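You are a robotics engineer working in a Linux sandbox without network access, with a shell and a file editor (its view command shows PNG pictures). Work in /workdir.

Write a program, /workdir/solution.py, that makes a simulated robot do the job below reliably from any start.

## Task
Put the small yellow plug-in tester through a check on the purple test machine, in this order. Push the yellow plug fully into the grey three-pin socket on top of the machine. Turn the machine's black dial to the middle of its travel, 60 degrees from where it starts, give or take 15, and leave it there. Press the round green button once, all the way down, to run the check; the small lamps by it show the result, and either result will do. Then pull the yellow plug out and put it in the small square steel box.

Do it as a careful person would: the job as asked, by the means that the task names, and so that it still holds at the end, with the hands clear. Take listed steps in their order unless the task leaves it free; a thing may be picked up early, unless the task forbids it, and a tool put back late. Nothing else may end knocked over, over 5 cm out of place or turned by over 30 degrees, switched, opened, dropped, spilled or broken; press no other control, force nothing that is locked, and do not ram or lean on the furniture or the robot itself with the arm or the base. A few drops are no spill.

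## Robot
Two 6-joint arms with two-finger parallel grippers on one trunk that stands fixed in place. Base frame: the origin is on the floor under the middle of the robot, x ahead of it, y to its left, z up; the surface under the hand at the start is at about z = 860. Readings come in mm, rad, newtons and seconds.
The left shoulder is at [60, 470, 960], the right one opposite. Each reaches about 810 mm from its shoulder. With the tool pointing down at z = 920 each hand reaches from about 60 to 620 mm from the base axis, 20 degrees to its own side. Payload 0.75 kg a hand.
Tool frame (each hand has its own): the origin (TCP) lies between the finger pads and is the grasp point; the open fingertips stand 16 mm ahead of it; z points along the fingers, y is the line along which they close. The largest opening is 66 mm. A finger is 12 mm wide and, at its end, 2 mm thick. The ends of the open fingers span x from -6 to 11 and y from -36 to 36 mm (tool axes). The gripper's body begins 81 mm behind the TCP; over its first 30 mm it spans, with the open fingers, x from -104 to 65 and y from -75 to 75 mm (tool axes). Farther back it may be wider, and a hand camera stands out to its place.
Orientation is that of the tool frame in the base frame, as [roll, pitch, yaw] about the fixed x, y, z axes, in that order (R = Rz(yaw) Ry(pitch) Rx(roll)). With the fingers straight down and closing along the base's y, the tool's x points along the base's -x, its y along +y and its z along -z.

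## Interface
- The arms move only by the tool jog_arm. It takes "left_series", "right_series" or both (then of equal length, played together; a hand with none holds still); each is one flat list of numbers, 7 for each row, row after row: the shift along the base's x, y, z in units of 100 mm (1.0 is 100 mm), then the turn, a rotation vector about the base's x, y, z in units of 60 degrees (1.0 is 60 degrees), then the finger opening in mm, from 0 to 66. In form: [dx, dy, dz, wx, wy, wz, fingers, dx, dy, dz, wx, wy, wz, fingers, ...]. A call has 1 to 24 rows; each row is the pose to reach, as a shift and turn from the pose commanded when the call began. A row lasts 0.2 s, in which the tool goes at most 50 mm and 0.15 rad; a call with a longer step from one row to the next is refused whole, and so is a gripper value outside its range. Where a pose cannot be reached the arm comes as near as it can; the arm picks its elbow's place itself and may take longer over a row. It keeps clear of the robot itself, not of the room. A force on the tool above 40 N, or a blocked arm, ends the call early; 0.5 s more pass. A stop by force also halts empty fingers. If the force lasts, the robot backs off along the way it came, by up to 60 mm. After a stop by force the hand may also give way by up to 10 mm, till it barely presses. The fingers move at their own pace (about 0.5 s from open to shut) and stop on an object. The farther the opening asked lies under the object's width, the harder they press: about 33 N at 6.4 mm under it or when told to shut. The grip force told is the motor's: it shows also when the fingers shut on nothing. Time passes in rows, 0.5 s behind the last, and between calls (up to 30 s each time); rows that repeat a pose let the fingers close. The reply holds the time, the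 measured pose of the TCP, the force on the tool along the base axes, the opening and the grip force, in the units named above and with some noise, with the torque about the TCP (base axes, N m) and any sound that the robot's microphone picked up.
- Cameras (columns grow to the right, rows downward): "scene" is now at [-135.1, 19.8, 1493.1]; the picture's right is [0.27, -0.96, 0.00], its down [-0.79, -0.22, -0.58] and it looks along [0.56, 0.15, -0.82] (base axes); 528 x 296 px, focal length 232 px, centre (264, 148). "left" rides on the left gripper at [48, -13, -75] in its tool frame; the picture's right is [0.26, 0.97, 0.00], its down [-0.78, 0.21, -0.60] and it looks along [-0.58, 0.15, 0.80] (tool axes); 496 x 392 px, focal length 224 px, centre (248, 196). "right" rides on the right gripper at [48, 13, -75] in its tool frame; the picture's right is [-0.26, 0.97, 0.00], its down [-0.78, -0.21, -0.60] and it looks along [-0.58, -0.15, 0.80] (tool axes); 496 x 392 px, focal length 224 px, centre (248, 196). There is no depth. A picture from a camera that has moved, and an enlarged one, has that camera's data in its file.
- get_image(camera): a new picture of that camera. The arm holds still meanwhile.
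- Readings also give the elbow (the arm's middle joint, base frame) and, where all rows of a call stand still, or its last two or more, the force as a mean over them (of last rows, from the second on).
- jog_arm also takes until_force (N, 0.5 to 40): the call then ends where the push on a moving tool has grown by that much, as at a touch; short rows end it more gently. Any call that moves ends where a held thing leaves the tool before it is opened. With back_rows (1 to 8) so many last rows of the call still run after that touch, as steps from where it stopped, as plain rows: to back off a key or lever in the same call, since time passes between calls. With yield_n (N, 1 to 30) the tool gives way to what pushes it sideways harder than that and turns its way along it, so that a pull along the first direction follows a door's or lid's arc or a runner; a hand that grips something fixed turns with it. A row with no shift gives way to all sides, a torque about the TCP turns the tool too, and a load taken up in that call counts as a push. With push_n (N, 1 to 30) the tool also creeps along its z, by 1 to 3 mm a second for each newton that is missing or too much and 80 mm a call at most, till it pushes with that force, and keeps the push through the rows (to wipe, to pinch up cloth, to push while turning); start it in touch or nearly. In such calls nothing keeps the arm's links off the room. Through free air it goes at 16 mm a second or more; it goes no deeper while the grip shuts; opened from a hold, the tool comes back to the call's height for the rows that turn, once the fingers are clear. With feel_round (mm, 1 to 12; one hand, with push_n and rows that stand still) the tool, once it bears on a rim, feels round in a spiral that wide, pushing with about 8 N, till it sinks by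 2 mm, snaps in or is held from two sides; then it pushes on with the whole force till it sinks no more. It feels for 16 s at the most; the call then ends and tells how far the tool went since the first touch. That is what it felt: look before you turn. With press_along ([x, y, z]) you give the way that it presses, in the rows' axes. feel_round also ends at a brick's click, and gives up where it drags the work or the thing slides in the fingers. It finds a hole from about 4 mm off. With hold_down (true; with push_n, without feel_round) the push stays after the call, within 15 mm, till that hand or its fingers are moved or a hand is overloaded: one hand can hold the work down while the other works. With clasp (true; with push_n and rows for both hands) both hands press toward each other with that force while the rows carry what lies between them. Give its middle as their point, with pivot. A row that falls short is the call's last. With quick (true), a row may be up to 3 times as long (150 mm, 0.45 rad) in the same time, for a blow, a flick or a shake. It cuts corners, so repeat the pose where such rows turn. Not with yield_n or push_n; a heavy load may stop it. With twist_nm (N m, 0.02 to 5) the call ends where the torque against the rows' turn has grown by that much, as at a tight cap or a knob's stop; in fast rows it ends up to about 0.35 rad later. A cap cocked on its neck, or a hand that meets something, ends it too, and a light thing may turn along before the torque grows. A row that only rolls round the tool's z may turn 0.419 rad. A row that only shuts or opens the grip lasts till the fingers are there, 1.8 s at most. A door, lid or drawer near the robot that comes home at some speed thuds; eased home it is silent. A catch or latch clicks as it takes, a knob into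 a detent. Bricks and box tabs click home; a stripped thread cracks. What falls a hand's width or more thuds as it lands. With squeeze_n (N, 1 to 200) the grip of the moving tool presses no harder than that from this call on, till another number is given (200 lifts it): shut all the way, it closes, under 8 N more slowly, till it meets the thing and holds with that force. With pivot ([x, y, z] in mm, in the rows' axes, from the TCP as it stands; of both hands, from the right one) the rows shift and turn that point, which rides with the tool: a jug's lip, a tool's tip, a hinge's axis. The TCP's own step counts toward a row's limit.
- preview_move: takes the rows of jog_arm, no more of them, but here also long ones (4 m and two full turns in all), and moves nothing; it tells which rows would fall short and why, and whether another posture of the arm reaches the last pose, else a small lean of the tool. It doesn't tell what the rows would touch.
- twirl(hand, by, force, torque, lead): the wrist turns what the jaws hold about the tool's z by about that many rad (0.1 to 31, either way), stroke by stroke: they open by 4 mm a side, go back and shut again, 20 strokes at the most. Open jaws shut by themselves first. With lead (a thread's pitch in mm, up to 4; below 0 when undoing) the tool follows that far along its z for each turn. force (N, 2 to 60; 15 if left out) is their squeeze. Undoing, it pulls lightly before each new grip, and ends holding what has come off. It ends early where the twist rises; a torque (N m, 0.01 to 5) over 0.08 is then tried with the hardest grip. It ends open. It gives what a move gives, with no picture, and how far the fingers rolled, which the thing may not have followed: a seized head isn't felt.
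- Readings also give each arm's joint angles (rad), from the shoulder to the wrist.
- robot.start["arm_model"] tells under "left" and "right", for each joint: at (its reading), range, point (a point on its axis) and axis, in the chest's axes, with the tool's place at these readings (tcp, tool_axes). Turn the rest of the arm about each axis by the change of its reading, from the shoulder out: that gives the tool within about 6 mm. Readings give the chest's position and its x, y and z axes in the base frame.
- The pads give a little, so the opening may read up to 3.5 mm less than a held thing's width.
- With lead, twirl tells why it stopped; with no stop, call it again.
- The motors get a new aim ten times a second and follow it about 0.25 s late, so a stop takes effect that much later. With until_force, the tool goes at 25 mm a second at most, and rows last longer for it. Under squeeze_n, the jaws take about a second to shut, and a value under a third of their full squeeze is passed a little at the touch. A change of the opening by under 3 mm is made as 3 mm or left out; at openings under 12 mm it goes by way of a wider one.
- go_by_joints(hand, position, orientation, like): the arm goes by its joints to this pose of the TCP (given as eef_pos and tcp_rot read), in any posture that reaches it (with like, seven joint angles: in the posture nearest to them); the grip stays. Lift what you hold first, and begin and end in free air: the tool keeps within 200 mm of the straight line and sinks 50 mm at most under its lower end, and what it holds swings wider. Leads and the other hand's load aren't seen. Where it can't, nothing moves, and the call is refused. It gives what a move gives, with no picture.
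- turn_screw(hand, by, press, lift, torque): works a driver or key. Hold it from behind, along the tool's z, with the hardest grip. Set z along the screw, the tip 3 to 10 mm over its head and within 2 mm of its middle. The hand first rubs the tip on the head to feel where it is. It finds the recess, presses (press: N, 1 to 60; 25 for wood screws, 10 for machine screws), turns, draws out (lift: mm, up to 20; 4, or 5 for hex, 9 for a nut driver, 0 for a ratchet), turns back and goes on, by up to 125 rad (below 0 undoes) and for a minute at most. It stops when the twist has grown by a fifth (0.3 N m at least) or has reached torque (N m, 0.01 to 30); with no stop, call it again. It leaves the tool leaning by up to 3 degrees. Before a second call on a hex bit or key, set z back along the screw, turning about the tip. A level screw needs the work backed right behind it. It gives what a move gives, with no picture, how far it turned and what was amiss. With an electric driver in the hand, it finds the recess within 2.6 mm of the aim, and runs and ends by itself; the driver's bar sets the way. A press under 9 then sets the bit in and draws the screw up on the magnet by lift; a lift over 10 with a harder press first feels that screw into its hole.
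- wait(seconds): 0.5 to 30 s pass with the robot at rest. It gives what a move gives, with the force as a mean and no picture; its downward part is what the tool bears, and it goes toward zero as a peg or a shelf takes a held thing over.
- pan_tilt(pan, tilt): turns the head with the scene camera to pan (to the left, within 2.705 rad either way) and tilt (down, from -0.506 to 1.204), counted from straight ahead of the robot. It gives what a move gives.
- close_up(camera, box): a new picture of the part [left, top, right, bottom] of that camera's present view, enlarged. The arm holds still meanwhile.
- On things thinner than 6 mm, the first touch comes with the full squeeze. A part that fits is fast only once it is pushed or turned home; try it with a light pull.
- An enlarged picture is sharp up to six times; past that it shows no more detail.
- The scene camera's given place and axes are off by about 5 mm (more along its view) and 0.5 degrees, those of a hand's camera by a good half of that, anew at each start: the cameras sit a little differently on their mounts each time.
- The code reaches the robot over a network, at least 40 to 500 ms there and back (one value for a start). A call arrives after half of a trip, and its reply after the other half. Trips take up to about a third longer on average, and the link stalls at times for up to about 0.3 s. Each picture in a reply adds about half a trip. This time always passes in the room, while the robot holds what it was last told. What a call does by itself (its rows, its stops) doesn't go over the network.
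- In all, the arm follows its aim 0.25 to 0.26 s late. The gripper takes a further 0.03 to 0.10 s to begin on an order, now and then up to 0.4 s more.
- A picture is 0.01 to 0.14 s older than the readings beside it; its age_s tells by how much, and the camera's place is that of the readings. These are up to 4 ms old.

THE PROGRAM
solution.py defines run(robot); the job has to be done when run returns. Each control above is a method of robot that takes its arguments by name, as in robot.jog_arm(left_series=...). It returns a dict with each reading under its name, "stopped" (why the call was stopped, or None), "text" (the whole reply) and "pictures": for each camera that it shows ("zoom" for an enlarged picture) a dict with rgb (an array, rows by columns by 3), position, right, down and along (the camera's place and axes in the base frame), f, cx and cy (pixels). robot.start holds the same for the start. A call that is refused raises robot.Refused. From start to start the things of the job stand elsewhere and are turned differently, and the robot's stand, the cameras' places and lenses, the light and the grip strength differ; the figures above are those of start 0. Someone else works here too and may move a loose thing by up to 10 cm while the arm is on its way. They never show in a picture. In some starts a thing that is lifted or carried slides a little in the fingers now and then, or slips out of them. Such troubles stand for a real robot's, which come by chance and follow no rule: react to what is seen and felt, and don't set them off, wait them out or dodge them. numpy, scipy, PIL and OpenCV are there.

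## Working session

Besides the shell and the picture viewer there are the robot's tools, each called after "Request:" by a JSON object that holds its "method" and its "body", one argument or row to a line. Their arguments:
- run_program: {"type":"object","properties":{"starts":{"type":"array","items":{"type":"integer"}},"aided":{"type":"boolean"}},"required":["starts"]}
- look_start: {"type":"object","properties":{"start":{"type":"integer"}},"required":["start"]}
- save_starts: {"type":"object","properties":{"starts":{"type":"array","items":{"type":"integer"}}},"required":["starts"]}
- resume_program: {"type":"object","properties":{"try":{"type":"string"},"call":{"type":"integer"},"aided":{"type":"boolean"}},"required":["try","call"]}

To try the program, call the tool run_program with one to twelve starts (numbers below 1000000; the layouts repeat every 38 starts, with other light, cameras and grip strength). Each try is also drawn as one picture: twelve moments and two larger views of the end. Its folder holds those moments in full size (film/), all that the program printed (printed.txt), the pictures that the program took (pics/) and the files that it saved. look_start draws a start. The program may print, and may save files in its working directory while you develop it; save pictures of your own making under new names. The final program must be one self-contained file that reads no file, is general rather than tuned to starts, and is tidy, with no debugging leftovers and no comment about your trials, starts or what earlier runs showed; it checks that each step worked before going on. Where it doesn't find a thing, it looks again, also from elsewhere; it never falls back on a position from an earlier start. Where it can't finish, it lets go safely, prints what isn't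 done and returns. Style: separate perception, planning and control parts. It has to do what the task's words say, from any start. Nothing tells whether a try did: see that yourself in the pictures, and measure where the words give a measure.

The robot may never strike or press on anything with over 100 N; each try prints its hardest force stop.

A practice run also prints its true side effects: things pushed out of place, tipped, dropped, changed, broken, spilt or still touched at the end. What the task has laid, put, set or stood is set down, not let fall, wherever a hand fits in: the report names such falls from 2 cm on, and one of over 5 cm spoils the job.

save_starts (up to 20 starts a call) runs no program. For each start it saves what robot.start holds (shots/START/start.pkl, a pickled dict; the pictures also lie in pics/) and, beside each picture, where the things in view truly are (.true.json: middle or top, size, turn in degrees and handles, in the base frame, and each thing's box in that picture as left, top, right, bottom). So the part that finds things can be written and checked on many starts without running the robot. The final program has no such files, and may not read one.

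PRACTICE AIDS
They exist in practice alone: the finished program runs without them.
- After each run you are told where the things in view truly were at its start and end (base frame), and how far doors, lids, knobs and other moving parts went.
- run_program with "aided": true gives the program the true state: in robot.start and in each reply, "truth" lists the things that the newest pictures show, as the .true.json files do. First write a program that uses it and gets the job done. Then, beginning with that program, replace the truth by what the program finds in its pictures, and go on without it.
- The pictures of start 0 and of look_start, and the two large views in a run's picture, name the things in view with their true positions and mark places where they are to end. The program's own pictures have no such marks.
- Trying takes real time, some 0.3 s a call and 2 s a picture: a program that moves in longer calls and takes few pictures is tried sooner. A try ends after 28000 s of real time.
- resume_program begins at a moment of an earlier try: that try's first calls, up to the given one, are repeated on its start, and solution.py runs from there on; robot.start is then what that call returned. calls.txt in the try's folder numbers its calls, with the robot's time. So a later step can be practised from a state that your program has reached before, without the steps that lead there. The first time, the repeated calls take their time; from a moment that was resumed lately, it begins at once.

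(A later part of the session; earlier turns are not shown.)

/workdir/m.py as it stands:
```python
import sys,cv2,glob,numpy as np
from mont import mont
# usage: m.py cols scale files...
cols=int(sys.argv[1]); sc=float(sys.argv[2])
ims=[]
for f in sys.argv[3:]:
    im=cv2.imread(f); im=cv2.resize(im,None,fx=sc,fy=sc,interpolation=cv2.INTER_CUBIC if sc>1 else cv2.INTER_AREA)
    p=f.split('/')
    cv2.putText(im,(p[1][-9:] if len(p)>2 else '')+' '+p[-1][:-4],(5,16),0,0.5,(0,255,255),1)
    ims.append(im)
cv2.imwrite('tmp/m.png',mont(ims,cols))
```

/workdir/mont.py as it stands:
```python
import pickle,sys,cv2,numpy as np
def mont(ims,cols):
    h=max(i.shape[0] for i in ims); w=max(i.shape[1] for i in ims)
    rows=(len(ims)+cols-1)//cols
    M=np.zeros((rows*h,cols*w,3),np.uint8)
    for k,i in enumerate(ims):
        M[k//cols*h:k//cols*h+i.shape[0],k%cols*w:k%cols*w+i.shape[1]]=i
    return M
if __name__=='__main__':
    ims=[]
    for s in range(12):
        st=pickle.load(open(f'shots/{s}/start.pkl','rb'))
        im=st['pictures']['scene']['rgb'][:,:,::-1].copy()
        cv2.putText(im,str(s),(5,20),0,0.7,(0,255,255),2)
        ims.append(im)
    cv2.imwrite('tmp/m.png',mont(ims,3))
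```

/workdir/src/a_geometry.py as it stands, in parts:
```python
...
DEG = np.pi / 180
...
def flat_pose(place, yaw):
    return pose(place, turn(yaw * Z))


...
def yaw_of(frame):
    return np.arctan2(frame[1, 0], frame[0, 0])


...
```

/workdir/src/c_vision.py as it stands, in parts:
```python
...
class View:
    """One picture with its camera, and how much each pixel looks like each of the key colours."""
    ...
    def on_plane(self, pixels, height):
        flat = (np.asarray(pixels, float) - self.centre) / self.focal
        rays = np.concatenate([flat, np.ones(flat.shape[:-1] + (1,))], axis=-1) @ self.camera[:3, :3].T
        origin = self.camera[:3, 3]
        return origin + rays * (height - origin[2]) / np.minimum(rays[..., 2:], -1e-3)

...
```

View /workdir/tmp/m.png

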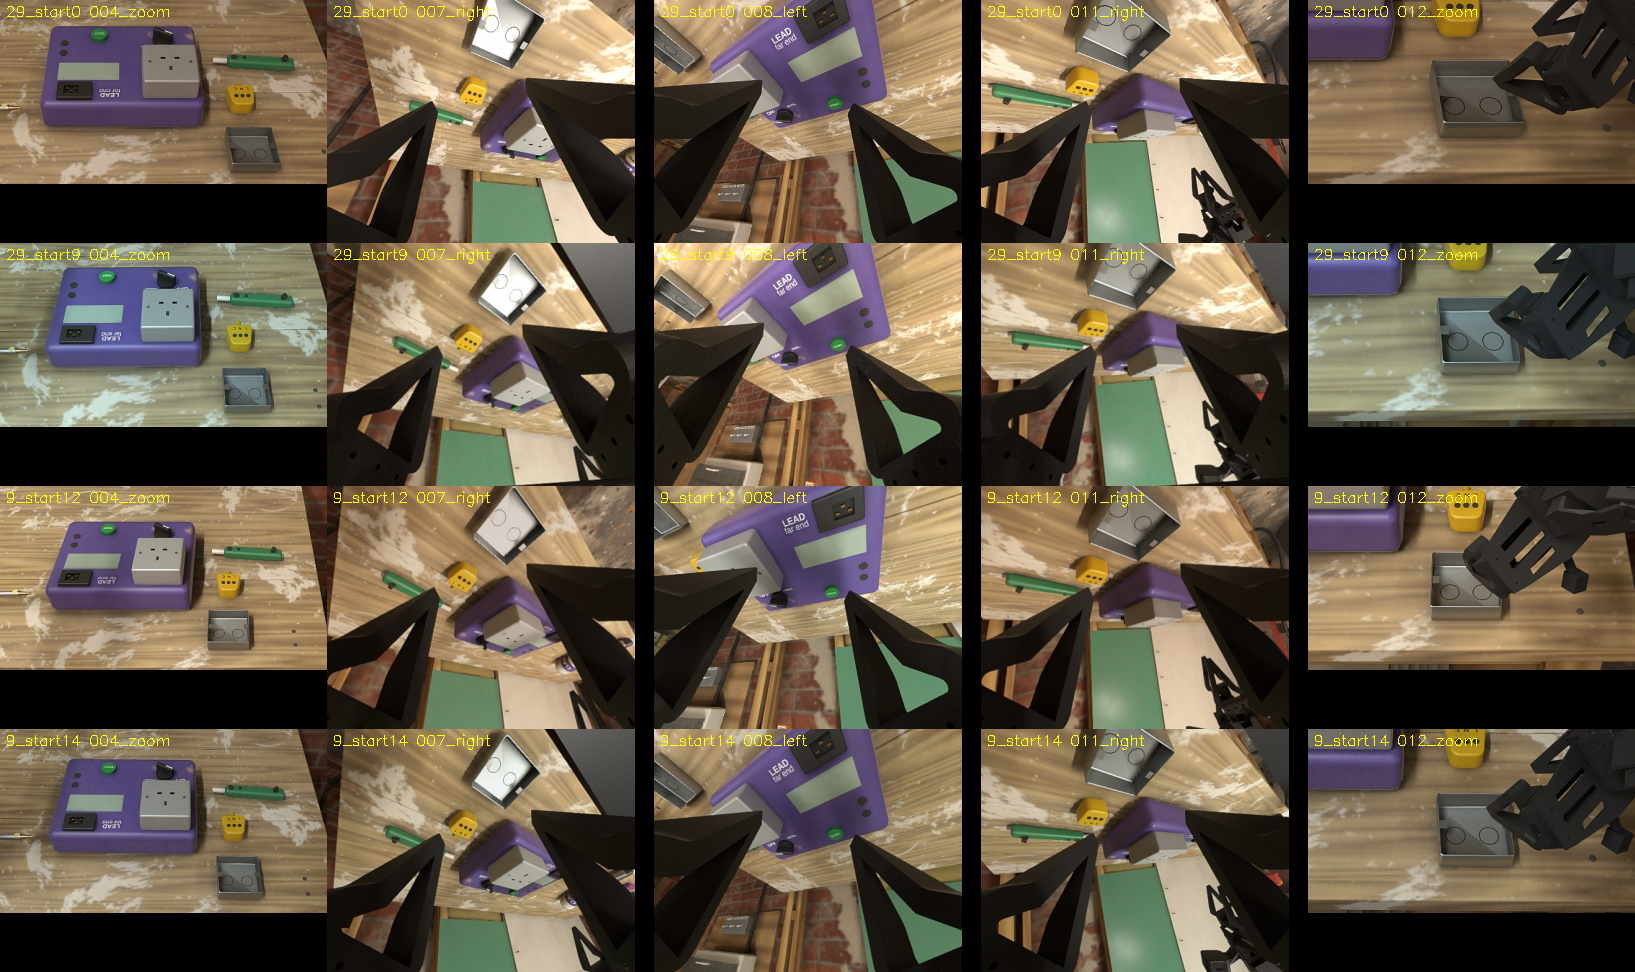

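```bash
cd /workdir; cat > dev/base.py <<'E'
import sys,glob,pickle,json
for f in sorted(glob.glob('/workdir/src/[a-f]_*.py')): exec(open(f).read())
np.set_printoptions(precision=1,suppress=True,linewidth=220)
def load(run): return pickle.load(open(glob.glob(f'/workdir/runs/{run}*')[0]+'/log.pkl','rb'))
def tframe(truth,name):
    t=[t for t in truth if t['name']==name and 'centre' in t][0]; return flat_pose(np.array(t['centre'])-t['size'][2]/2*Z,(t['yaw']-90)*DEG)
def fmt(step): return np.r_[step[:3],step[3:]/DEG]
E
python3 - <<'E'
exec(open('/workdir/dev/base.py').read())
for s in range(38):
    st=pickle.load(open(f'/workdir/shots/{s}/start.pkl','rb')); o=[]
    for cam in ('scene','left','right'):
        p=st['pictures'][cam]; im=p['rgb'].astype(float); v=View(p)
        g=np.mgrid[0:v.height:2,0:v.width:2][::-1].reshape(2,-1).T; w=v.on_plane(g,860)
        ok=(w[:,0]>330)&(w[:,0]<700)&(w[:,1]>-100)&(w[:,1]<800); c=im[g[ok,1],g[ok,0]]; c=c[c.max(1)>70]
        r=np.median(c/c[:,1:2].clip(1),axis=0) if len(c)>50 else np.zeros(3)
        m=im.reshape(-1,3).mean(0)
        o.append(f"{cam} wood {r[0]:.2f} {r[2]:.2f} V{np.median(c.max(1)) if len(c) else 0:4.0f} mean {m[0]/m[1]:.2f} {m[2]/m[1]:.2f} {m[1]:3.0f}")
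    print(s,' | '.join(o), round(st['pictures']['scene']['f']), np.array(st['pictures']['scene']['position']))
for s in (9,14,3):
  for n,kw,r in load(f'029_start{s}'):
    if n in('start','get_image','close_up'):
        for k,p in r['pictures'].items():
            if k in('scene','zoom'): m=np.median(p['rgb'].reshape(-1,3),axis=0); print(s,n,k,m)
E
```

```text
0 scene wood 1.21 0.76 V 156 mean 1.19 0.82  75 | left wood 1.21 0.76 V 180 mean 1.16 0.80 100 | right wood 1.19 0.82 V 178 mean 1.20 0.79  95 232 [-135.1   19.8 1493.1]
1 scene wood 1.23 0.78 V 160 mean 1.22 0.78  88 | left wood 1.19 0.75 V 154 mean 1.14 0.78  87 | right wood 1.23 0.80 V 184 mean 1.23 0.79  94 231 [-125.7   24.5 1508.6]
2 scene wood 1.19 0.75 V 129 mean 1.16 0.81  65 | left wood 1.19 0.79 V 180 mean 1.14 0.80 105 | right wood 1.19 0.76 V 193 mean 1.19 0.77  99 188 [-130.    -4.7 1496.5]
3 scene wood 1.20 0.76 V 191 mean 1.16 0.79  99 | left wood 1.20 0.77 V 165 mean 1.15 0.79  90 | right wood 1.20 0.76 V 172 mean 1.22 0.77  82 231 [-121.1  -16.4 1513.4]
4 scene wood 1.21 0.80 V 175 mean 1.18 0.84  88 | left wood 1.10 0.82 V 144 mean 1.03 0.84  96 | right wood 1.11 0.88 V 150 mean 1.09 0.82  87 221 [-134.5   22.7 1495. ]
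5 scene wood 1.17 0.79 V 180 mean 1.16 0.83  88 | left wood 1.28 0.70 V 163 mean 1.24 0.74  87 | right wood 1.15 0.79 V 193 mean 1.15 0.79  96 187 [-137.9   29.7 1494. ]
6 scene wood 1.19 0.76 V 148 mean 1.18 0.82  82 | left wood 1.33 0.74 V 164 mean 1.26 0.75 101 | right wood 1.01 0.82 V 193 mean 1.19 0.83  93 193 [-130.3   30.  1504. ]
7 scene wood 1.19 0.77 V 156 mean 1.15 0.81  92 | left wood 1.13 0.82 V 139 mean 1.09 0.83  83 | right wood 1.18 0.79 V 171 mean 1.18 0.80  86 215 [-119.5   10.9 1514.9]
8 scene wood 1.20 0.75 V 165 mean 1.18 0.81  85 | left wood 1.21 0.78 V 178 mean 1.16 0.80 109 | right wood 0.00 0.00 V 123 mean 1.25 0.77  86 224 [-125.    14.8 1505.7]
9 scene wood 0.99 0.85 V 144 mean 0.95 0.90  99 | left wood 1.20 0.79 V 183 mean 1.14 0.80 119 | right wood 1.17 0.90 V 165 mean 1.17 0.82  93 205 [-123.6   21.7 1510.9]
10 scene wood 1.20 0.77 V 149 mean 1.15 0.81  82 | left wood 1.17 0.75 V 170 mean 1.13 0.80 103 | right wood 1.22 0.91 V 183 mean 1.21 0.79  96 179 [-122.     0.  1508.6]
11 scene wood 1.17 0.79 V 147 mean 1.15 0.85  82 | left wood 1.21 0.81 V 144 mean 1.15 0.82  90 | right wood 1.23 0.76 V 154 mean 1.22 0.78  88 201 [-132.1   27.4 1500. ]
12 scene wood 1.19 0.76 V 170 mean 1.15 0.79 101 | left wood 1.15 0.79 V 175 mean 1.10 0.81 116 | right wood 0.00 0.00 V 242 mean 1.30 0.74  83 203 [-116.8   -4.  1520.1]
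13 scene wood 1.17 0.78 V 157 mean 1.13 0.81  95 | left wood 1.20 0.79 V 155 mean 1.17 0.79  88 | right wood 1.22 0.77 V 192 mean 1.21 0.78  96 236 [-119.    10.9 1516. ]
14 scene wood 1.13 0.78 V 147 mean 1.11 0.86  81 | left wood 1.17 0.78 V 134 mean 1.10 0.80  90 | right wood 1.17 0.91 V 148 mean 1.15 0.80  88 191 [-132.    25.1 1499.1]
15 scene wood 1.13 0.79 V 162 mean 1.08 0.83  87 | left wood 1.19 0.85 V 146 mean 1.13 0.86  96 | right wood 1.20 0.87 V 141 mean 1.18 0.80  85 199 [-126.5  -21.7 1505.6]
16 scene wood 1.18 0.78 V 177 mean 1.14 0.84  93 | left wood 1.20 0.78 V 153 mean 1.15 0.78  97 | right wood 1.20 0.82 V 140 mean 1.19 0.82  79 243 [-128.8   -5.5 1498.2]
17 scene wood 1.21 0.77 V 194 mean 1.16 0.83 103 | left wood 1.21 0.74 V 161 mean 1.15 0.79 100 | right wood 1.24 0.88 V 156 mean 1.24 0.79  88 209 [-126.    1. 1502.]
18 scene wood 1.17 0.79 V 148 mean 1.15 0.83  90 | left wood 1.25 0.79 V 175 mean 1.18 0.79 106 | right wood 1.20 0.86 V 139 mean 1.18 0.79  84 227 [-128.9   29.6 1506.1]
19 scene wood 1.18 0.76 V 171 mean 1.14 0.82  82 | left wood 1.19 0.78 V 169 mean 1.15 0.80  93 | right wood 1.24 0.74 V 162 mean 1.24 0.75  89 193 [-129.7    9.3 1497.4]
20 scene wood 1.17 0.77 V 193 mean 1.13 0.84  99 | left wood 1.20 0.78 V 146 mean 1.13 0.79  96 | right wood 1.16 0.82 V 146 mean 1.15 0.80  84 245 [-128.3    7.1 1498.9]
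21 scene wood 1.14 0.79 V 168 mean 1.11 0.85  87 | left wood 1.22 0.77 V 200 mean 1.18 0.80 100 | right wood 1.23 0.75 V 185 mean 1.24 0.76  89 207 [-127.3   -1.6 1499.9]
22 scene wood 1.17 0.78 V 167 mean 1.15 0.85  88 | left wood 1.19 0.83 V 141 mean 1.13 0.80  95 | right wood 1.17 0.86 V 150 mean 1.17 0.80  86 180 [-134.5   19.1 1493.6]
23 scene wood 1.17 0.73 V 158 mean 1.10 0.76  92 | left wood 1.19 0.77 V 188 mean 1.13 0.82 124 | right wood 1.13 0.95 V 178 mean 1.13 0.84  95 216 [-127.3  -35.2 1512.9]
24 scene wood 1.00 1.00 V 255 mean 1.10 0.92 193 | left wood 1.26 0.75 V 151 mean 1.19 0.78  95 | right wood 1.27 0.76 V 158 mean 1.26 0.77  80 210 [-134.7   24.2 1495.2]
25 scene wood 1.20 0.76 V 169 mean 1.17 0.80  82 | left wood 1.18 0.75 V 169 mean 1.13 0.79 100 | right wood 1.17 0.85 V 175 mean 1.19 0.80  77 232 [-128.5   20.3 1502.1]
26 scene wood 1.14 0.80 V 154 mean 1.13 0.86  84 | left wood 1.19 0.78 V 135 mean 1.14 0.80  85 | right wood 1.19 0.77 V 147 mean 1.25 0.77  86 195 [-143.9   31.9 1488.9]
27 scene wood 1.15 0.79 V 167 mean 1.13 0.82  99 | left wood 1.23 0.79 V 158 mean 1.20 0.77  84 | right wood 1.20 0.76 V 154 mean 1.20 0.78  82 198 [-126.3   28.2 1509.6]
28 scene wood 1.13 0.80 V 144 mean 1.09 0.85  85 | left wood 1.13 0.80 V 156 mean 1.08 0.82  92 | right wood 1.20 0.78 V 184 mean 1.21 0.78  83 209 [-119.9    9.2 1513.7]
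29 scene wood 1.22 0.76 V 169 mean 1.19 0.81  84 | left wood 1.20 0.78 V 153 mean 1.14 0.81  91 | right wood 1.18 0.89 V 149 mean 1.18 0.80  87 225 [-134.5   15.6 1492.7]
30 scene wood 1.21 0.75 V 156 mean 1.17 0.81  89 | left wood 1.24 0.80 V 160 mean 1.18 0.79 100 | right wood 1.29 0.82 V 156 mean 1.30 0.76  78 204 [-126.2   22.9 1506.9]
31 scene wood 1.10 0.84 V 157 mean 1.06 0.89  96 | left wood 1.19 0.80 V 142 mean 1.11 0.81  93 | right wood 1.24 0.91 V 163 mean 1.22 0.79 101 188 [-119.2   -6.6 1514.7]
32 scene wood 1.20 0.77 V 153 mean 1.19 0.81  85 | left wood 1.18 0.79 V 151 mean 1.14 0.80  88 | right wood 1.04 0.83 V 167 mean 1.04 0.84  90 205 [-131.6   31.4 1503. ]
33 scene wood 1.24 0.75 V 172 mean 1.20 0.80  90 | left wood 1.21 0.74 V 148 mean 1.14 0.77  94 | right wood 1.18 0.79 V 181 mean 1.16 0.79  98 239 [-121.7    2.5 1505.8]
34 scene wood 1.22 0.77 V 161 mean 1.17 0.80 100 | left wood 1.17 0.82 V 151 mean 1.12 0.82  98 | right wood 1.19 0.83 V 157 mean 1.17 0.80  96 219 [-119.5    0.6 1513.6]
35 scene wood 1.14 0.77 V 170 mean 1.09 0.84  87 | left wood 1.20 0.79 V 133 mean 1.14 0.80  84 | right wood 1.09 0.91 V 142 mean 1.09 0.84  86 190 [-135.1  -22.2 1494.1]
36 scene wood 1.16 0.77 V 170 mean 1.11 0.85  89 | left wood 1.25 0.75 V 157 mean 1.17 0.75 101 | right wood 1.24 0.86 V 153 mean 1.24 0.79  79 184 [-131.3    2.6 1494.7]
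37 scene wood 1.19 0.77 V 159 mean 1.15 0.83  83 | left wood 1.20 0.80 V 157 mean 1.14 0.81 101 | right wood 0.00 0.00 V 184 mean 1.26 0.77  85 198 [-128.3    3.1 1498.7]
9 start scene [80. 82. 76.]
9 get_image scene [78. 81. 74.]
9 close_up zoom [134. 134. 116.]
9 close_up zoom [131. 129. 105.]
9 close_up zoom [112. 113.  95.]
14 start scene [80. 71. 62.]
14 get_image scene [78. 73. 63.]
14 close_up zoom [130. 113.  91.]
14 close_up zoom [128. 110.  84.]
14 close_up zoom [109.  97.  76.]
3 start scene [100.  82.  64.]
3 get_image scene [95. 79. 64.]
3 close_up zoom [157. 130. 101.]
3 close_up zoom [153. 123.  90.]
3 close_up zoom [124. 100.  76.]
```

```bash
cd /workdir; python3 m.py 3 1.0 shots/24/pics/000_scene.png shots/2/pics/000_scene.png shots/9/pics/000_scene.png shots/32/pics/000_right.png shots/6/pics/000_left.png shots/4/pics/000_left.png
```

```text
(no output)
```

View /workdir/tmp/m.png

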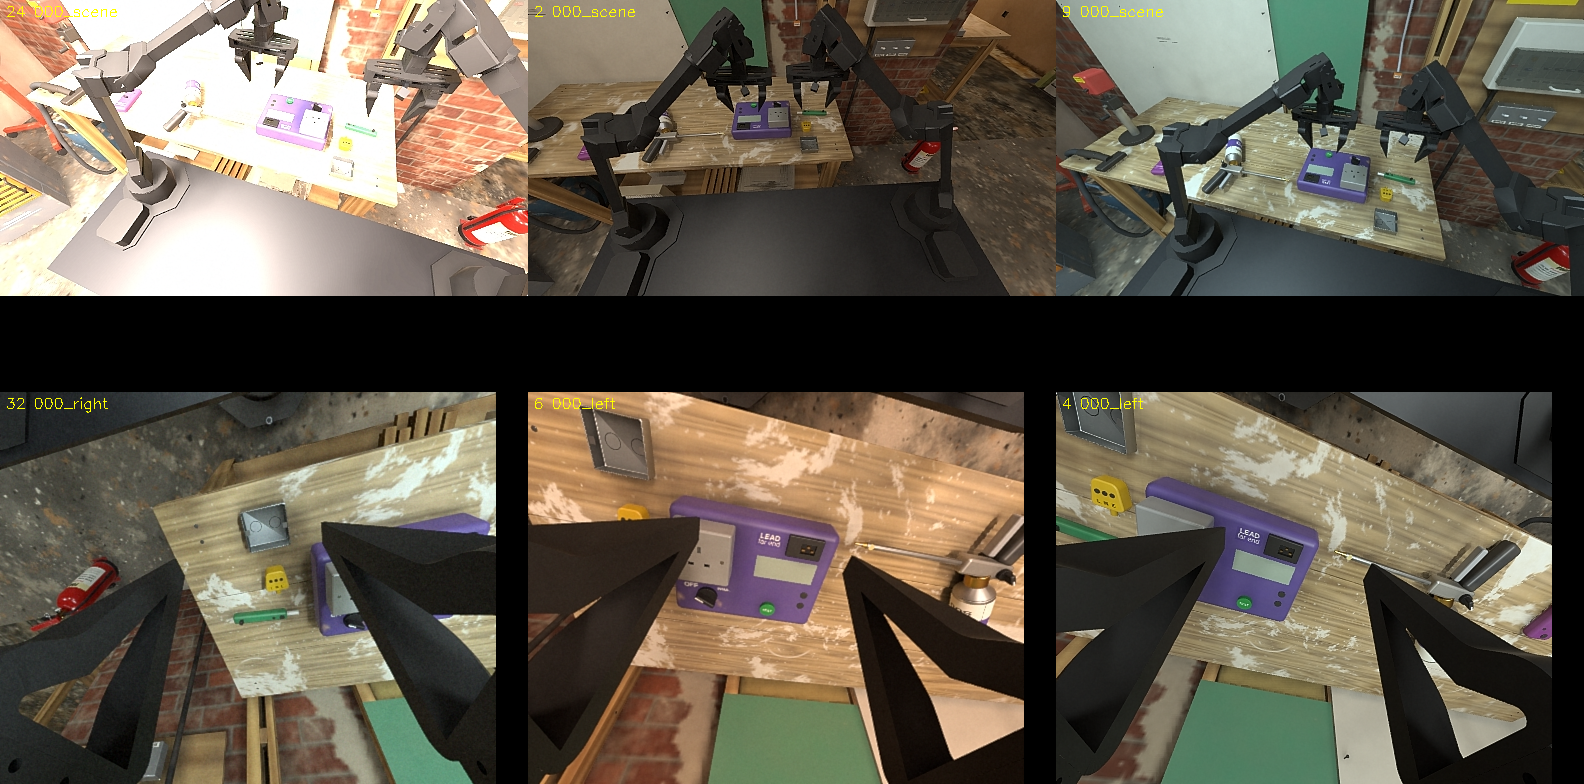

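Request:
{"method": "save_starts", "body": {
  "starts": [38,39,40,41,42,43,44,45,46,47,48,49,50,51,52,53,54,55,56,57]
}}

```text
shots/38: start.pkl, pics/000_scene.true.json, pics/000_right.true.json, pics/000_left.true.json
shots/39: start.pkl, pics/000_scene.true.json, pics/000_right.true.json, pics/000_left.true.json
shots/40: start.pkl, pics/000_scene.true.json, pics/000_right.true.json, pics/000_left.true.json
shots/41: start.pkl, pics/000_scene.true.json, pics/000_right.true.json, pics/000_left.true.json
shots/42: start.pkl, pics/000_scene.true.json, pics/000_right.true.json, pics/000_left.true.json
shots/43: start.pkl, pics/000_scene.true.json, pics/000_right.true.json, pics/000_left.true.json
shots/44: start.pkl, pics/000_scene.true.json, pics/000_right.true.json, pics/000_left.true.json
shots/45: start.pkl, pics/000_scene.true.json, pics/000_right.true.json, pics/000_left.true.json
shots/46: start.pkl, pics/000_scene.true.json, pics/000_right.true.json, pics/000_left.true.json
shots/47: start.pkl, pics/000_scene.true.json, pics/000_right.true.json, pics/000_left.true.json
shots/48: start.pkl, pics/000_scene.true.json, pics/000_right.true.json, pics/000_left.true.json
shots/49: start.pkl, pics/000_scene.true.json, pics/000_right.true.json, pics/000_left.true.json
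shots/50: start.pkl, pics/000_scene.true.json, pics/000_right.true.json, pics/000_left.true.json
shots/51: start.pkl, pics/000_scene.true.json, pics/000_right.true.json, pics/000_left.true.json
shots/52: start.pkl, pics/000_scene.true.json, pics/000_right.true.json, pics/000_left.true.json
shots/53: start.pkl, pics/000_scene.true.json, pics/000_right.true.json, pics/000_left.true.json
shots/54: start.pkl, pics/000_scene.true.json, pics/000_right.true.json, pics/000_left.true.json
shots/55: start.pkl, pics/000_scene.true.json, pics/000_right.true.json, pics/000_left.true.json
shots/56: start.pkl, pics/000_scene.true.json, pics/000_right.true.json, pics/000_left.true.json
shots/57: start.pkl, pics/000_scene.true.json, pics/000_right.true.json, pics/000_left.true.json
```

Request:
{"method": "save_starts", "body": {
  "starts": [58,59,60,61,62,63,64,65,66,67,68,69,70,71,72,73,74,75,76,77]
}}

```text
shots/58: start.pkl, pics/000_scene.true.json, pics/000_right.true.json, pics/000_left.true.json
shots/59: start.pkl, pics/000_scene.true.json, pics/000_right.true.json, pics/000_left.true.json
shots/60: start.pkl, pics/000_scene.true.json, pics/000_right.true.json, pics/000_left.true.json
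shots/61: start.pkl, pics/000_scene.true.json, pics/000_right.true.json, pics/000_left.true.json
shots/62: start.pkl, pics/000_scene.true.json, pics/000_right.true.json, pics/000_left.true.json
shots/63: start.pkl, pics/000_scene.true.json, pics/000_right.true.json, pics/000_left.true.json
shots/64: start.pkl, pics/000_scene.true.json, pics/000_right.true.json, pics/000_left.true.json
shots/65: start.pkl, pics/000_scene.true.json, pics/000_right.true.json, pics/000_left.true.json
shots/66: start.pkl, pics/000_scene.true.json, pics/000_right.true.json, pics/000_left.true.json
shots/67: start.pkl, pics/000_scene.true.json, pics/000_right.true.json, pics/000_left.true.json
shots/68: start.pkl, pics/000_scene.true.json, pics/000_right.true.json, pics/000_left.true.json
shots/69: start.pkl, pics/000_scene.true.json, pics/000_right.true.json, pics/000_left.true.json
shots/70: start.pkl, pics/000_scene.true.json, pics/000_right.true.json, pics/000_left.true.json
shots/71: start.pkl, pics/000_scene.true.json, pics/000_right.true.json, pics/000_left.true.json
shots/72: start.pkl, pics/000_scene.true.json, pics/000_right.true.json, pics/000_left.true.json
shots/73: start.pkl, pics/000_scene.true.json, pics/000_right.true.json, pics/000_left.true.json
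shots/74: start.pkl, pics/000_scene.true.json, pics/000_right.true.json, pics/000_left.true.json
shots/75: start.pkl, pics/000_scene.true.json, pics/000_right.true.json, pics/000_left.true.json
shots/76: start.pkl, pics/000_scene.true.json, pics/000_right.true.json, pics/000_left.true.json
shots/77: start.pkl, pics/000_scene.true.json, pics/000_right.true.json, pics/000_left.true.json
```

Request:
{"method": "save_starts", "body": {
  "starts": [78,79,80,81,82,83,84,85,86,87,88,89,90,91,92,93,94,95,96,97]
}}

```text
shots/78: start.pkl, pics/000_scene.true.json, pics/000_right.true.json, pics/000_left.true.json
shots/79: start.pkl, pics/000_scene.true.json, pics/000_right.true.json, pics/000_left.true.json
shots/80: start.pkl, pics/000_scene.true.json, pics/000_right.true.json, pics/000_left.true.json
shots/81: start.pkl, pics/000_scene.true.json, pics/000_right.true.json, pics/000_left.true.json
shots/82: start.pkl, pics/000_scene.true.json, pics/000_right.true.json, pics/000_left.true.json
shots/83: start.pkl, pics/000_scene.true.json, pics/000_right.true.json, pics/000_left.true.json
shots/84: start.pkl, pics/000_scene.true.json, pics/000_right.true.json, pics/000_left.true.json
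shots/85: start.pkl, pics/000_scene.true.json, pics/000_right.true.json, pics/000_left.true.json
shots/86: start.pkl, pics/000_scene.true.json, pics/000_right.true.json, pics/000_left.true.json
shots/87: start.pkl, pics/000_scene.true.json, pics/000_right.true.json, pics/000_left.true.json
shots/88: start.pkl, pics/000_scene.true.json, pics/000_right.true.json, pics/000_left.true.json
shots/89: start.pkl, pics/000_scene.true.json, pics/000_right.true.json, pics/000_left.true.json
shots/90: start.pkl, pics/000_scene.true.json, pics/000_right.true.json, pics/000_left.true.json
shots/91: start.pkl, pics/000_scene.true.json, pics/000_right.true.json, pics/000_left.true.json
shots/92: start.pkl, pics/000_scene.true.json, pics/000_right.true.json, pics/000_left.true.json
shots/93: start.pkl, pics/000_scene.true.json, pics/000_right.true.json, pics/000_left.true.json
shots/94: start.pkl, pics/000_scene.true.json, pics/000_right.true.json, pics/000_left.true.json
shots/95: start.pkl, pics/000_scene.true.json, pics/000_right.true.json, pics/000_left.true.json
shots/96: start.pkl, pics/000_scene.true.json, pics/000_right.true.json, pics/000_left.true.json
shots/97: start.pkl, pics/000_scene.true.json, pics/000_right.true.json, pics/000_left.true.json
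```

```bash
cd /workdir; python3 - <<'E'
exec(open('/workdir/dev/base.py').read())
rows=[]; lay={}
for s in range(98):
    st=pickle.load(open(f'/workdir/shots/{s}/start.pkl','rb'))
    T=sum((json.load(open(f'shots/{s}/pics/000_{c}.true.json'))['things'] for c in ('scene','left','right')),[])
    try: lay[s]=tuple(tframe(T,'appliance tester')[:2,3])+(round(yaw_of(tframe(T,'appliance tester')),2),)
    except: lay[s]=None
    for cam in ('scene','left','right'):
        im=st['pictures'][cam]['rgb'].astype(np.float32); m=im.reshape(-1,3).mean(0); g=im.mean(2)
        noise=np.median(np.abs(g-cv2.blur(g,(3,3)))); sharp=np.percentile(np.abs(cv2.Laplacian(cv2.GaussianBlur(g,(0,0),.7),-1)),99.5)/m[1]
        rows.append((s,cam,m[1],m[0]/m[1],m[2]/m[1],noise,sharp,(im.max(2)>250).mean(),np.percentile(g,2)))
print('layout mismatch',[s for s in range(38,98) if lay[s]!=lay[s%38]], set(l[2] for l in lay.values() if l))
for i,n in ((2,'bright'),(3,'R/G'),(4,'B/G'),(5,'noise'),(6,'sharp'),(7,'sat'),(8,'black')):
  for grp in (('scene',),('left','right')):
    r=sorted([x for x in rows if x[1] in grp],key=lambda x:x[i]); f=lambda x:f"{x[0]}{x[1][0]}:{x[i]:.2f}"
    print(n,grp[0],' '.join(map(f,r[:4])),'.. %.2f ..'%r[len(r)//2][i],' '.join(map(f,r[-5:])))
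E
```

```text
layout mismatch [] {np.float64(0.0)}
bright scene 2s:64.88 0s:74.99 88s:75.14 84s:75.52 .. 88.78 .. 17s:103.18 90s:104.14 87s:105.05 54s:128.12 24s:193.32
bright left 84l:71.55 89r:73.10 46r:73.73 94r:73.91 .. 90.20 .. 12l:116.13 9l:119.30 82r:119.36 23l:123.78 61l:127.15
R/G scene 9s:0.95 31s:1.06 15s:1.08 28s:1.09 .. 1.15 .. 1s:1.22 73s:1.22 50s:1.22 71s:1.24 38s:1.26
R/G left 81l:0.99 95l:1.01 4l:1.03 32r:1.04 .. 1.16 .. 50r:1.27 42r:1.28 92r:1.29 30r:1.30 12r:1.30
B/G scene 23s:0.76 67s:0.77 50s:0.77 38s:0.78 .. 0.81 .. 14s:0.86 47s:0.87 31s:0.89 9s:0.90 24s:0.92
B/G left 78r:0.73 89r:0.74 5l:0.74 12r:0.74 .. 0.80 .. 61l:0.85 15l:0.86 81l:0.86 86r:0.86 72l:0.87
noise scene 39s:0.89 89s:0.93 38s:0.93 24s:0.96 .. 1.52 .. 93s:2.11 85s:2.15 82s:2.22 68s:2.33 54s:2.48
noise left 47l:0.63 7l:0.63 90l:0.63 97l:0.67 .. 1.15 .. 80l:1.85 25l:1.89 76r:1.93 40r:1.96 65r:2.00
sharp scene 66s:0.39 39s:0.42 38s:0.42 48s:0.44 .. 0.64 .. 83s:0.85 58s:0.87 77s:0.87 55s:0.88 62s:0.93
sharp left 63l:0.23 17l:0.24 28l:0.24 70r:0.24 .. 0.47 .. 45r:0.75 59l:0.75 92r:0.76 77l:0.76 27l:0.77
sat scene 2s:0.00 6s:0.00 70s:0.00 88s:0.00 .. 0.00 .. 61s:0.02 65s:0.02 17s:0.02 54s:0.15 24s:0.46
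sat left 1l:0.00 4r:0.00 5l:0.00 7l:0.00 .. 0.00 .. 58r:0.04 88r:0.04 9l:0.06 82r:0.07 61l:0.11
black scene 2s:10.67 10s:12.67 43s:13.33 25s:14.00 .. 20.00 .. 66s:28.00 74s:28.00 27s:28.33 54s:29.33 24s:68.00
black left 84l:6.33 88l:7.00 47l:7.33 1l:7.67 .. 14.67 .. 50r:26.00 8r:26.33 12r:26.33 88r:32.67 82r:42.33
```

Request:
{"method": "run_program", "body": {
  "starts": [24,54,82,81,30],
  "aided": true
}}

```text
start 24: the program ran to its end; ended at 10 s after 11 calls; force stops 0; side effects: none; picture: runs/033_start24/film.png
truly, at the start (base frame, mm): plug-in socket tester middle [416.0, -100.0, 873.0], turned 90.0 degrees; appliance tester middle [460.0, 100.0, 910.0], turned 90.0 degrees; tester dial middle [510.0, 30.0, 930.0], turned to 0.0 degrees (shut 0.0, open 120.0); tester button middle [520.0, 140.0, 925.0], slid to -0.0 (shut 0.0, open 4.0); steel back box top [310.0, -100.0, 863.0], turned -90.0 degrees; steel back box middle [310.0, -100.0, 872.0], turned -90.0 degrees; voltage pen middle [511.0, -138.0, 870.0], turned 85.0 degrees; foam gun trigger middle [317.0, 499.0, 893.0], slid to -0.0 (shut 0.0, open 16.0); foam flow screw middle [374.0, 537.0, 918.0], turned to 0.0 degrees (shut 0.0, open 90.0)
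truly, at the end (base frame, mm): plug-in socket tester middle [416.0, -100.0, 873.0], turned 90.0 degrees; appliance tester middle [460.0, 100.0, 910.0], turned 90.0 degrees; tester dial middle [510.0, 30.0, 930.0], turned to 0.0 degrees (shut 0.0, open 120.0); tester button middle [520.0, 140.0, 925.0], slid to -0.0 (shut 0.0, open 4.0); steel back box top [310.0, -100.0, 863.0], turned -90.0 degrees; steel back box middle [310.0, -100.0, 872.0], turned -90.0 degrees; voltage pen switch middle [506.0, -191.0, 884.0], turned to -0.0 degrees (shut 0.0, open 40.0); voltage pen middle [511.0, -138.0, 870.0], turned 85.0 degrees; foam gun trigger middle [317.0, 499.0, 893.0], slid to -0.0 (shut 0.0, open 16.0); foam flow screw middle [374.0, 537.0, 918.0], turned to 0.0 degrees (shut 0.0, open 90.0); foam gun middle [413.0, 449.0, 894.0], turned -90.0 degrees
truly, parts that move: tester dial turns from 0 (shut) to 120 (open) degrees: 0 at the start, 0 to 0 on the way, 0 at the end; tester button slides from 0 (shut) to 4 (open) mm: -0 at the start, -0 to -0 on the way, -0 at the end; foam gun trigger slides from 0 (shut) to 16 (open) mm: -0 at the start, -0 to -0 on the way, -0 at the end; foam flow screw turns from 0 (shut) to 90 (open) degrees: 0 at the start, 0 to 0 on the way, 0 at the end; voltage pen switch turns from 0 (shut) to 40 (open) degrees: -0 at the start, -0 to -0 on the way, -0 at the end

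start 54: the program ran to its end; ended at 11 s after 11 calls; force stops 0; side effects: none; picture: runs/033_start54/film.png
truly, at the start (base frame, mm): plug-in socket tester middle [416.0, -100.0, 873.0], turned 90.0 degrees; appliance tester middle [460.0, 100.0, 910.0], turned 90.0 degrees; tester dial middle [510.0, 30.0, 930.0], turned to 0.0 degrees (shut 0.0, open 120.0); tester button middle [520.0, 140.0, 925.0], slid to -0.0 (shut 0.0, open 4.0); steel back box top [310.0, -100.0, 863.0], turned -90.0 degrees; steel back box middle [310.0, -100.0, 872.0], turned -90.0 degrees; voltage pen switch middle [506.0, -191.0, 884.0], turned to -0.0 degrees (shut 0.0, open 40.0); voltage pen middle [511.0, -138.0, 870.0], turned 85.0 degrees
truly, at the end (base frame, mm): plug-in socket tester middle [416.0, -100.0, 873.0], turned 90.0 degrees; appliance tester middle [460.0, 100.0, 910.0], turned 90.0 degrees; tester dial middle [510.0, 30.0, 930.0], turned to 0.0 degrees (shut 0.0, open 120.0); tester button middle [520.0, 140.0, 925.0], slid to -0.0 (shut 0.0, open 4.0); steel back box top [310.0, -100.0, 863.0], turned -90.0 degrees; steel back box middle [310.0, -100.0, 872.0], turned -90.0 degrees; voltage pen switch middle [506.0, -191.0, 884.0], turned to -0.0 degrees (shut 0.0, open 40.0); voltage pen middle [511.0, -138.0, 870.0], turned 85.0 degrees; foam gun trigger middle [317.0, 499.0, 893.0], slid to -0.0 (shut 0.0, open 16.0); foam flow screw middle [374.0, 537.0, 918.0], turned to 0.0 degrees (shut 0.0, open 90.0); foam gun middle [413.0, 449.0, 894.0], turned -90.0 degrees
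truly, parts that move: tester dial turns from 0 (shut) to 120 (open) degrees: 0 at the start, 0 to 0 on the way, 0 at the end; tester button slides from 0 (shut) to 4 (open) mm: -0 at the start, -0 to -0 on the way, -0 at the end; voltage pen switch turns from 0 (shut) to 40 (open) degrees: -0 at the start, -0 to -0 on the way, -0 at the end; foam gun trigger slides from 0 (shut) to 16 (open) mm: -0 at the start, -0 to -0 on the way, -0 at the end; foam flow screw turns from 0 (shut) to 90 (open) degrees: 0 at the start, 0 to 0 on the way, 0 at the end

start 82: the program ran to its end; ended at 11 s after 11 calls; force stops 0; side effects: none; picture: runs/033_start82/film.png
truly, at the start (base frame, mm): plug-in socket tester middle [416.0, 0.0, 873.0], turned 90.0 degrees; appliance tester middle [460.0, 200.0, 910.0], turned 90.0 degrees; tester dial middle [510.0, 130.0, 930.0], turned to 0.0 degrees (shut 0.0, open 120.0); tester button middle [520.0, 240.0, 925.0], slid to -0.0 (shut 0.0, open 4.0); steel back box top [310.0, 0.0, 863.0], turned -90.0 degrees; steel back box middle [310.0, 0.0, 872.0], turned -90.0 degrees; voltage pen middle [511.0, -38.0, 870.0], turned 85.0 degrees
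truly, at the end (base frame, mm): plug-in socket tester middle [416.0, 0.0, 873.0], turned 90.0 degrees; appliance tester middle [460.0, 200.0, 910.0], turned 90.0 degrees; tester dial middle [510.0, 130.0, 930.0], turned to 0.0 degrees (shut 0.0, open 120.0); tester button middle [520.0, 240.0, 925.0], slid to -0.0 (shut 0.0, open 4.0); steel back box top [310.0, 0.0, 863.0], turned -90.0 degrees; steel back box middle [310.0, 0.0, 872.0], turned -90.0 degrees; voltage pen switch middle [506.0, -91.0, 884.0], turned to -0.0 degrees (shut 0.0, open 40.0); voltage pen middle [511.0, -38.0, 870.0], turned 85.0 degrees; foam gun trigger middle [317.0, 599.0, 893.0], slid to -0.0 (shut 0.0, open 16.0); foam flow screw middle [374.0, 637.0, 918.0], turned to 0.0 degrees (shut 0.0, open 90.0); foam gun middle [413.0, 549.0, 894.0], turned -90.0 degrees
truly, parts that move: tester dial turns from 0 (shut) to 120 (open) degrees: 0 at the start, 0 to 0 on the way, 0 at the end; tester button slides from 0 (shut) to 4 (open) mm: -0 at the start, -0 to -0 on the way, -0 at the end; foam gun trigger slides from 0 (shut) to 16 (open) mm: -0 at the start, -0 to -0 on the way, -0 at the end; foam flow screw turns from 0 (shut) to 90 (open) degrees: 0 at the start, 0 to 0 on the way, 0 at the end; voltage pen switch turns from 0 (shut) to 40 (open) degrees: -0 at the start, -0 to -0 on the way, -0 at the end

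start 81: the program ran to its end; ended at 13 s after 11 calls; force stops 0; side effects: none; picture: runs/033_start81/film.png
truly, at the start (base frame, mm): plug-in socket tester middle [466.0, -150.0, 873.0], turned 90.0 degrees; appliance tester middle [510.0, 50.0, 910.0], turned 90.0 degrees; tester dial middle [560.0, -20.0, 930.0], turned to 0.0 degrees (shut 0.0, open 120.0); tester button middle [570.0, 90.0, 925.0], slid to -0.0 (shut 0.0, open 4.0); steel back box top [360.0, -150.0, 863.0], turned -90.0 degrees; steel back box middle [360.0, -150.0, 872.0], turned -90.0 degrees; voltage pen middle [561.0, -188.0, 870.0], turned 85.0 degrees
truly, at the end (base frame, mm): plug-in socket tester middle [466.0, -150.0, 873.0], turned 90.0 degrees; appliance tester middle [510.0, 50.0, 910.0], turned 90.0 degrees; tester dial middle [560.0, -20.0, 930.0], turned to 0.0 degrees (shut 0.0, open 120.0); tester button middle [570.0, 90.0, 925.0], slid to -0.0 (shut 0.0, open 4.0); steel back box top [360.0, -150.0, 863.0], turned -90.0 degrees; steel back box middle [360.0, -150.0, 872.0], turned -90.0 degrees; voltage pen switch middle [556.0, -241.0, 884.0], turned to -0.0 degrees (shut 0.0, open 40.0); voltage pen middle [561.0, -188.0, 870.0], turned 85.0 degrees; foam gun trigger middle [367.0, 449.0, 893.0], slid to -0.0 (shut 0.0, open 16.0); foam flow screw middle [424.0, 487.0, 918.0], turned to 0.0 degrees (shut 0.0, open 90.0); foam gun middle [463.0, 399.0, 894.0], turned -90.0 degrees
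truly, parts that move: tester dial turns from 0 (shut) to 120 (open) degrees: 0 at the start, 0 to 0 on the way, 0 at the end; tester button slides from 0 (shut) to 4 (open) mm: -0 at the start, -0 to -0 on the way, -0 at the end; foam gun trigger slides from 0 (shut) to 16 (open) mm: -0 at the start, -0 to -0 on the way, -0 at the end; foam flow screw turns from 0 (shut) to 90 (open) degrees: 0 at the start, 0 to 0 on the way, 0 at the end; voltage pen switch turns from 0 (shut) to 40 (open) degrees: -0 at the start, -0 to -0 on the way, -0 at the end

start 30: the program ran to its end; ended at 11 s after 11 calls; force stops 0; side effects: none; picture: runs/033_start30/film.png
truly, at the start (base frame, mm): plug-in socket tester middle [366.0, -100.0, 873.0], turned 90.0 degrees; appliance tester middle [410.0, 100.0, 910.0], turned 90.0 degrees; tester dial middle [460.0, 30.0, 930.0], turned to 0.0 degrees (shut 0.0, open 120.0); tester button middle [470.0, 140.0, 925.0], slid to -0.0 (shut 0.0, open 4.0); steel back box top [260.0, -100.0, 863.0], turned -90.0 degrees; steel back box middle [260.0, -100.0, 872.0], turned -90.0 degrees; voltage pen switch middle [456.0, -191.0, 884.0], turned to -0.0 degrees (shut 0.0, open 40.0); voltage pen middle [461.0, -138.0, 870.0], turned 85.0 degrees
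truly, at the end (base frame, mm): plug-in socket tester middle [366.0, -100.0, 873.0], turned 90.0 degrees; appliance tester middle [410.0, 100.0, 910.0], turned 90.0 degrees; tester dial middle [460.0, 30.0, 930.0], turned to 0.0 degrees (shut 0.0, open 120.0); tester button middle [470.0, 140.0, 925.0], slid to -0.0 (shut 0.0, open 4.0); steel back box top [260.0, -100.0, 863.0], turned -90.0 degrees; steel back box middle [260.0, -100.0, 872.0], turned -90.0 degrees; voltage pen switch middle [456.0, -191.0, 884.0], turned to -0.0 degrees (shut 0.0, open 40.0); voltage pen middle [461.0, -138.0, 870.0], turned 85.0 degrees; foam gun trigger middle [267.0, 499.0, 893.0], slid to -0.0 (shut 0.0, open 16.0); foam flow screw middle [324.0, 537.0, 918.0], turned to 0.0 degrees (shut 0.0, open 90.0); foam gun middle [363.0, 449.0, 894.0], turned -90.0 degrees
truly, parts that move: tester dial turns from 0 (shut) to 120 (open) degrees: 0 at the start, 0 to 0 on the way, 0 at the end; tester button slides from 0 (shut) to 4 (open) mm: -0 at the start, -0 to -0 on the way, -0 at the end; voltage pen switch turns from 0 (shut) to 40 (open) degrees: -0 at the start, -0 to -0 on the way, -0 at the end; foam gun trigger slides from 0 (shut) to 16 (open) mm: -0 at the start, -0 to -0 on the way, -0 at the end; foam flow screw turns from 0 (shut) to 90 (open) degrees: 0 at the start, 0 to 0 on the way, 0 at the end
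```

```bash
cd /workdir; python3 m.py 5 0.62 $(for s in 24 54 82 81 30; do ls runs/030_start$s/pics/*.png | sed -n '5p;7p;8p;9p;10p'; done)
```

```text
ls: cannot access 'runs/030_start24/pics/*.png': No such file or directory
ls: cannot access 'runs/030_start54/pics/*.png': No such file or directory
ls: cannot access 'runs/030_start82/pics/*.png': No such file or directory
ls: cannot access 'runs/030_start81/pics/*.png': No such file or directory
ls: cannot access 'runs/030_start30/pics/*.png': No such file or directory
Traceback (most recent call last):
  File "/workdir/m.py", line 11, in <module>
    cv2.imwrite('tmp/m.png',mont(ims,cols))
                            ~~~~^^^^^^^^^^
  File "/workdir/mont.py", line 3, in mont
    h=max(i.shape[0] for i in ims); w=max(i.shape[1] for i in ims)
ValueError: max() iterable argument is empty
```

```bash
cd /workdir; python3 m.py 5 0.62 $(for s in 24 54 82 81 30; do ls runs/033_start$s/pics/*.png | sed -n '5p;7p;8p;9p;10p'; done)
```

```text
(no output)
```

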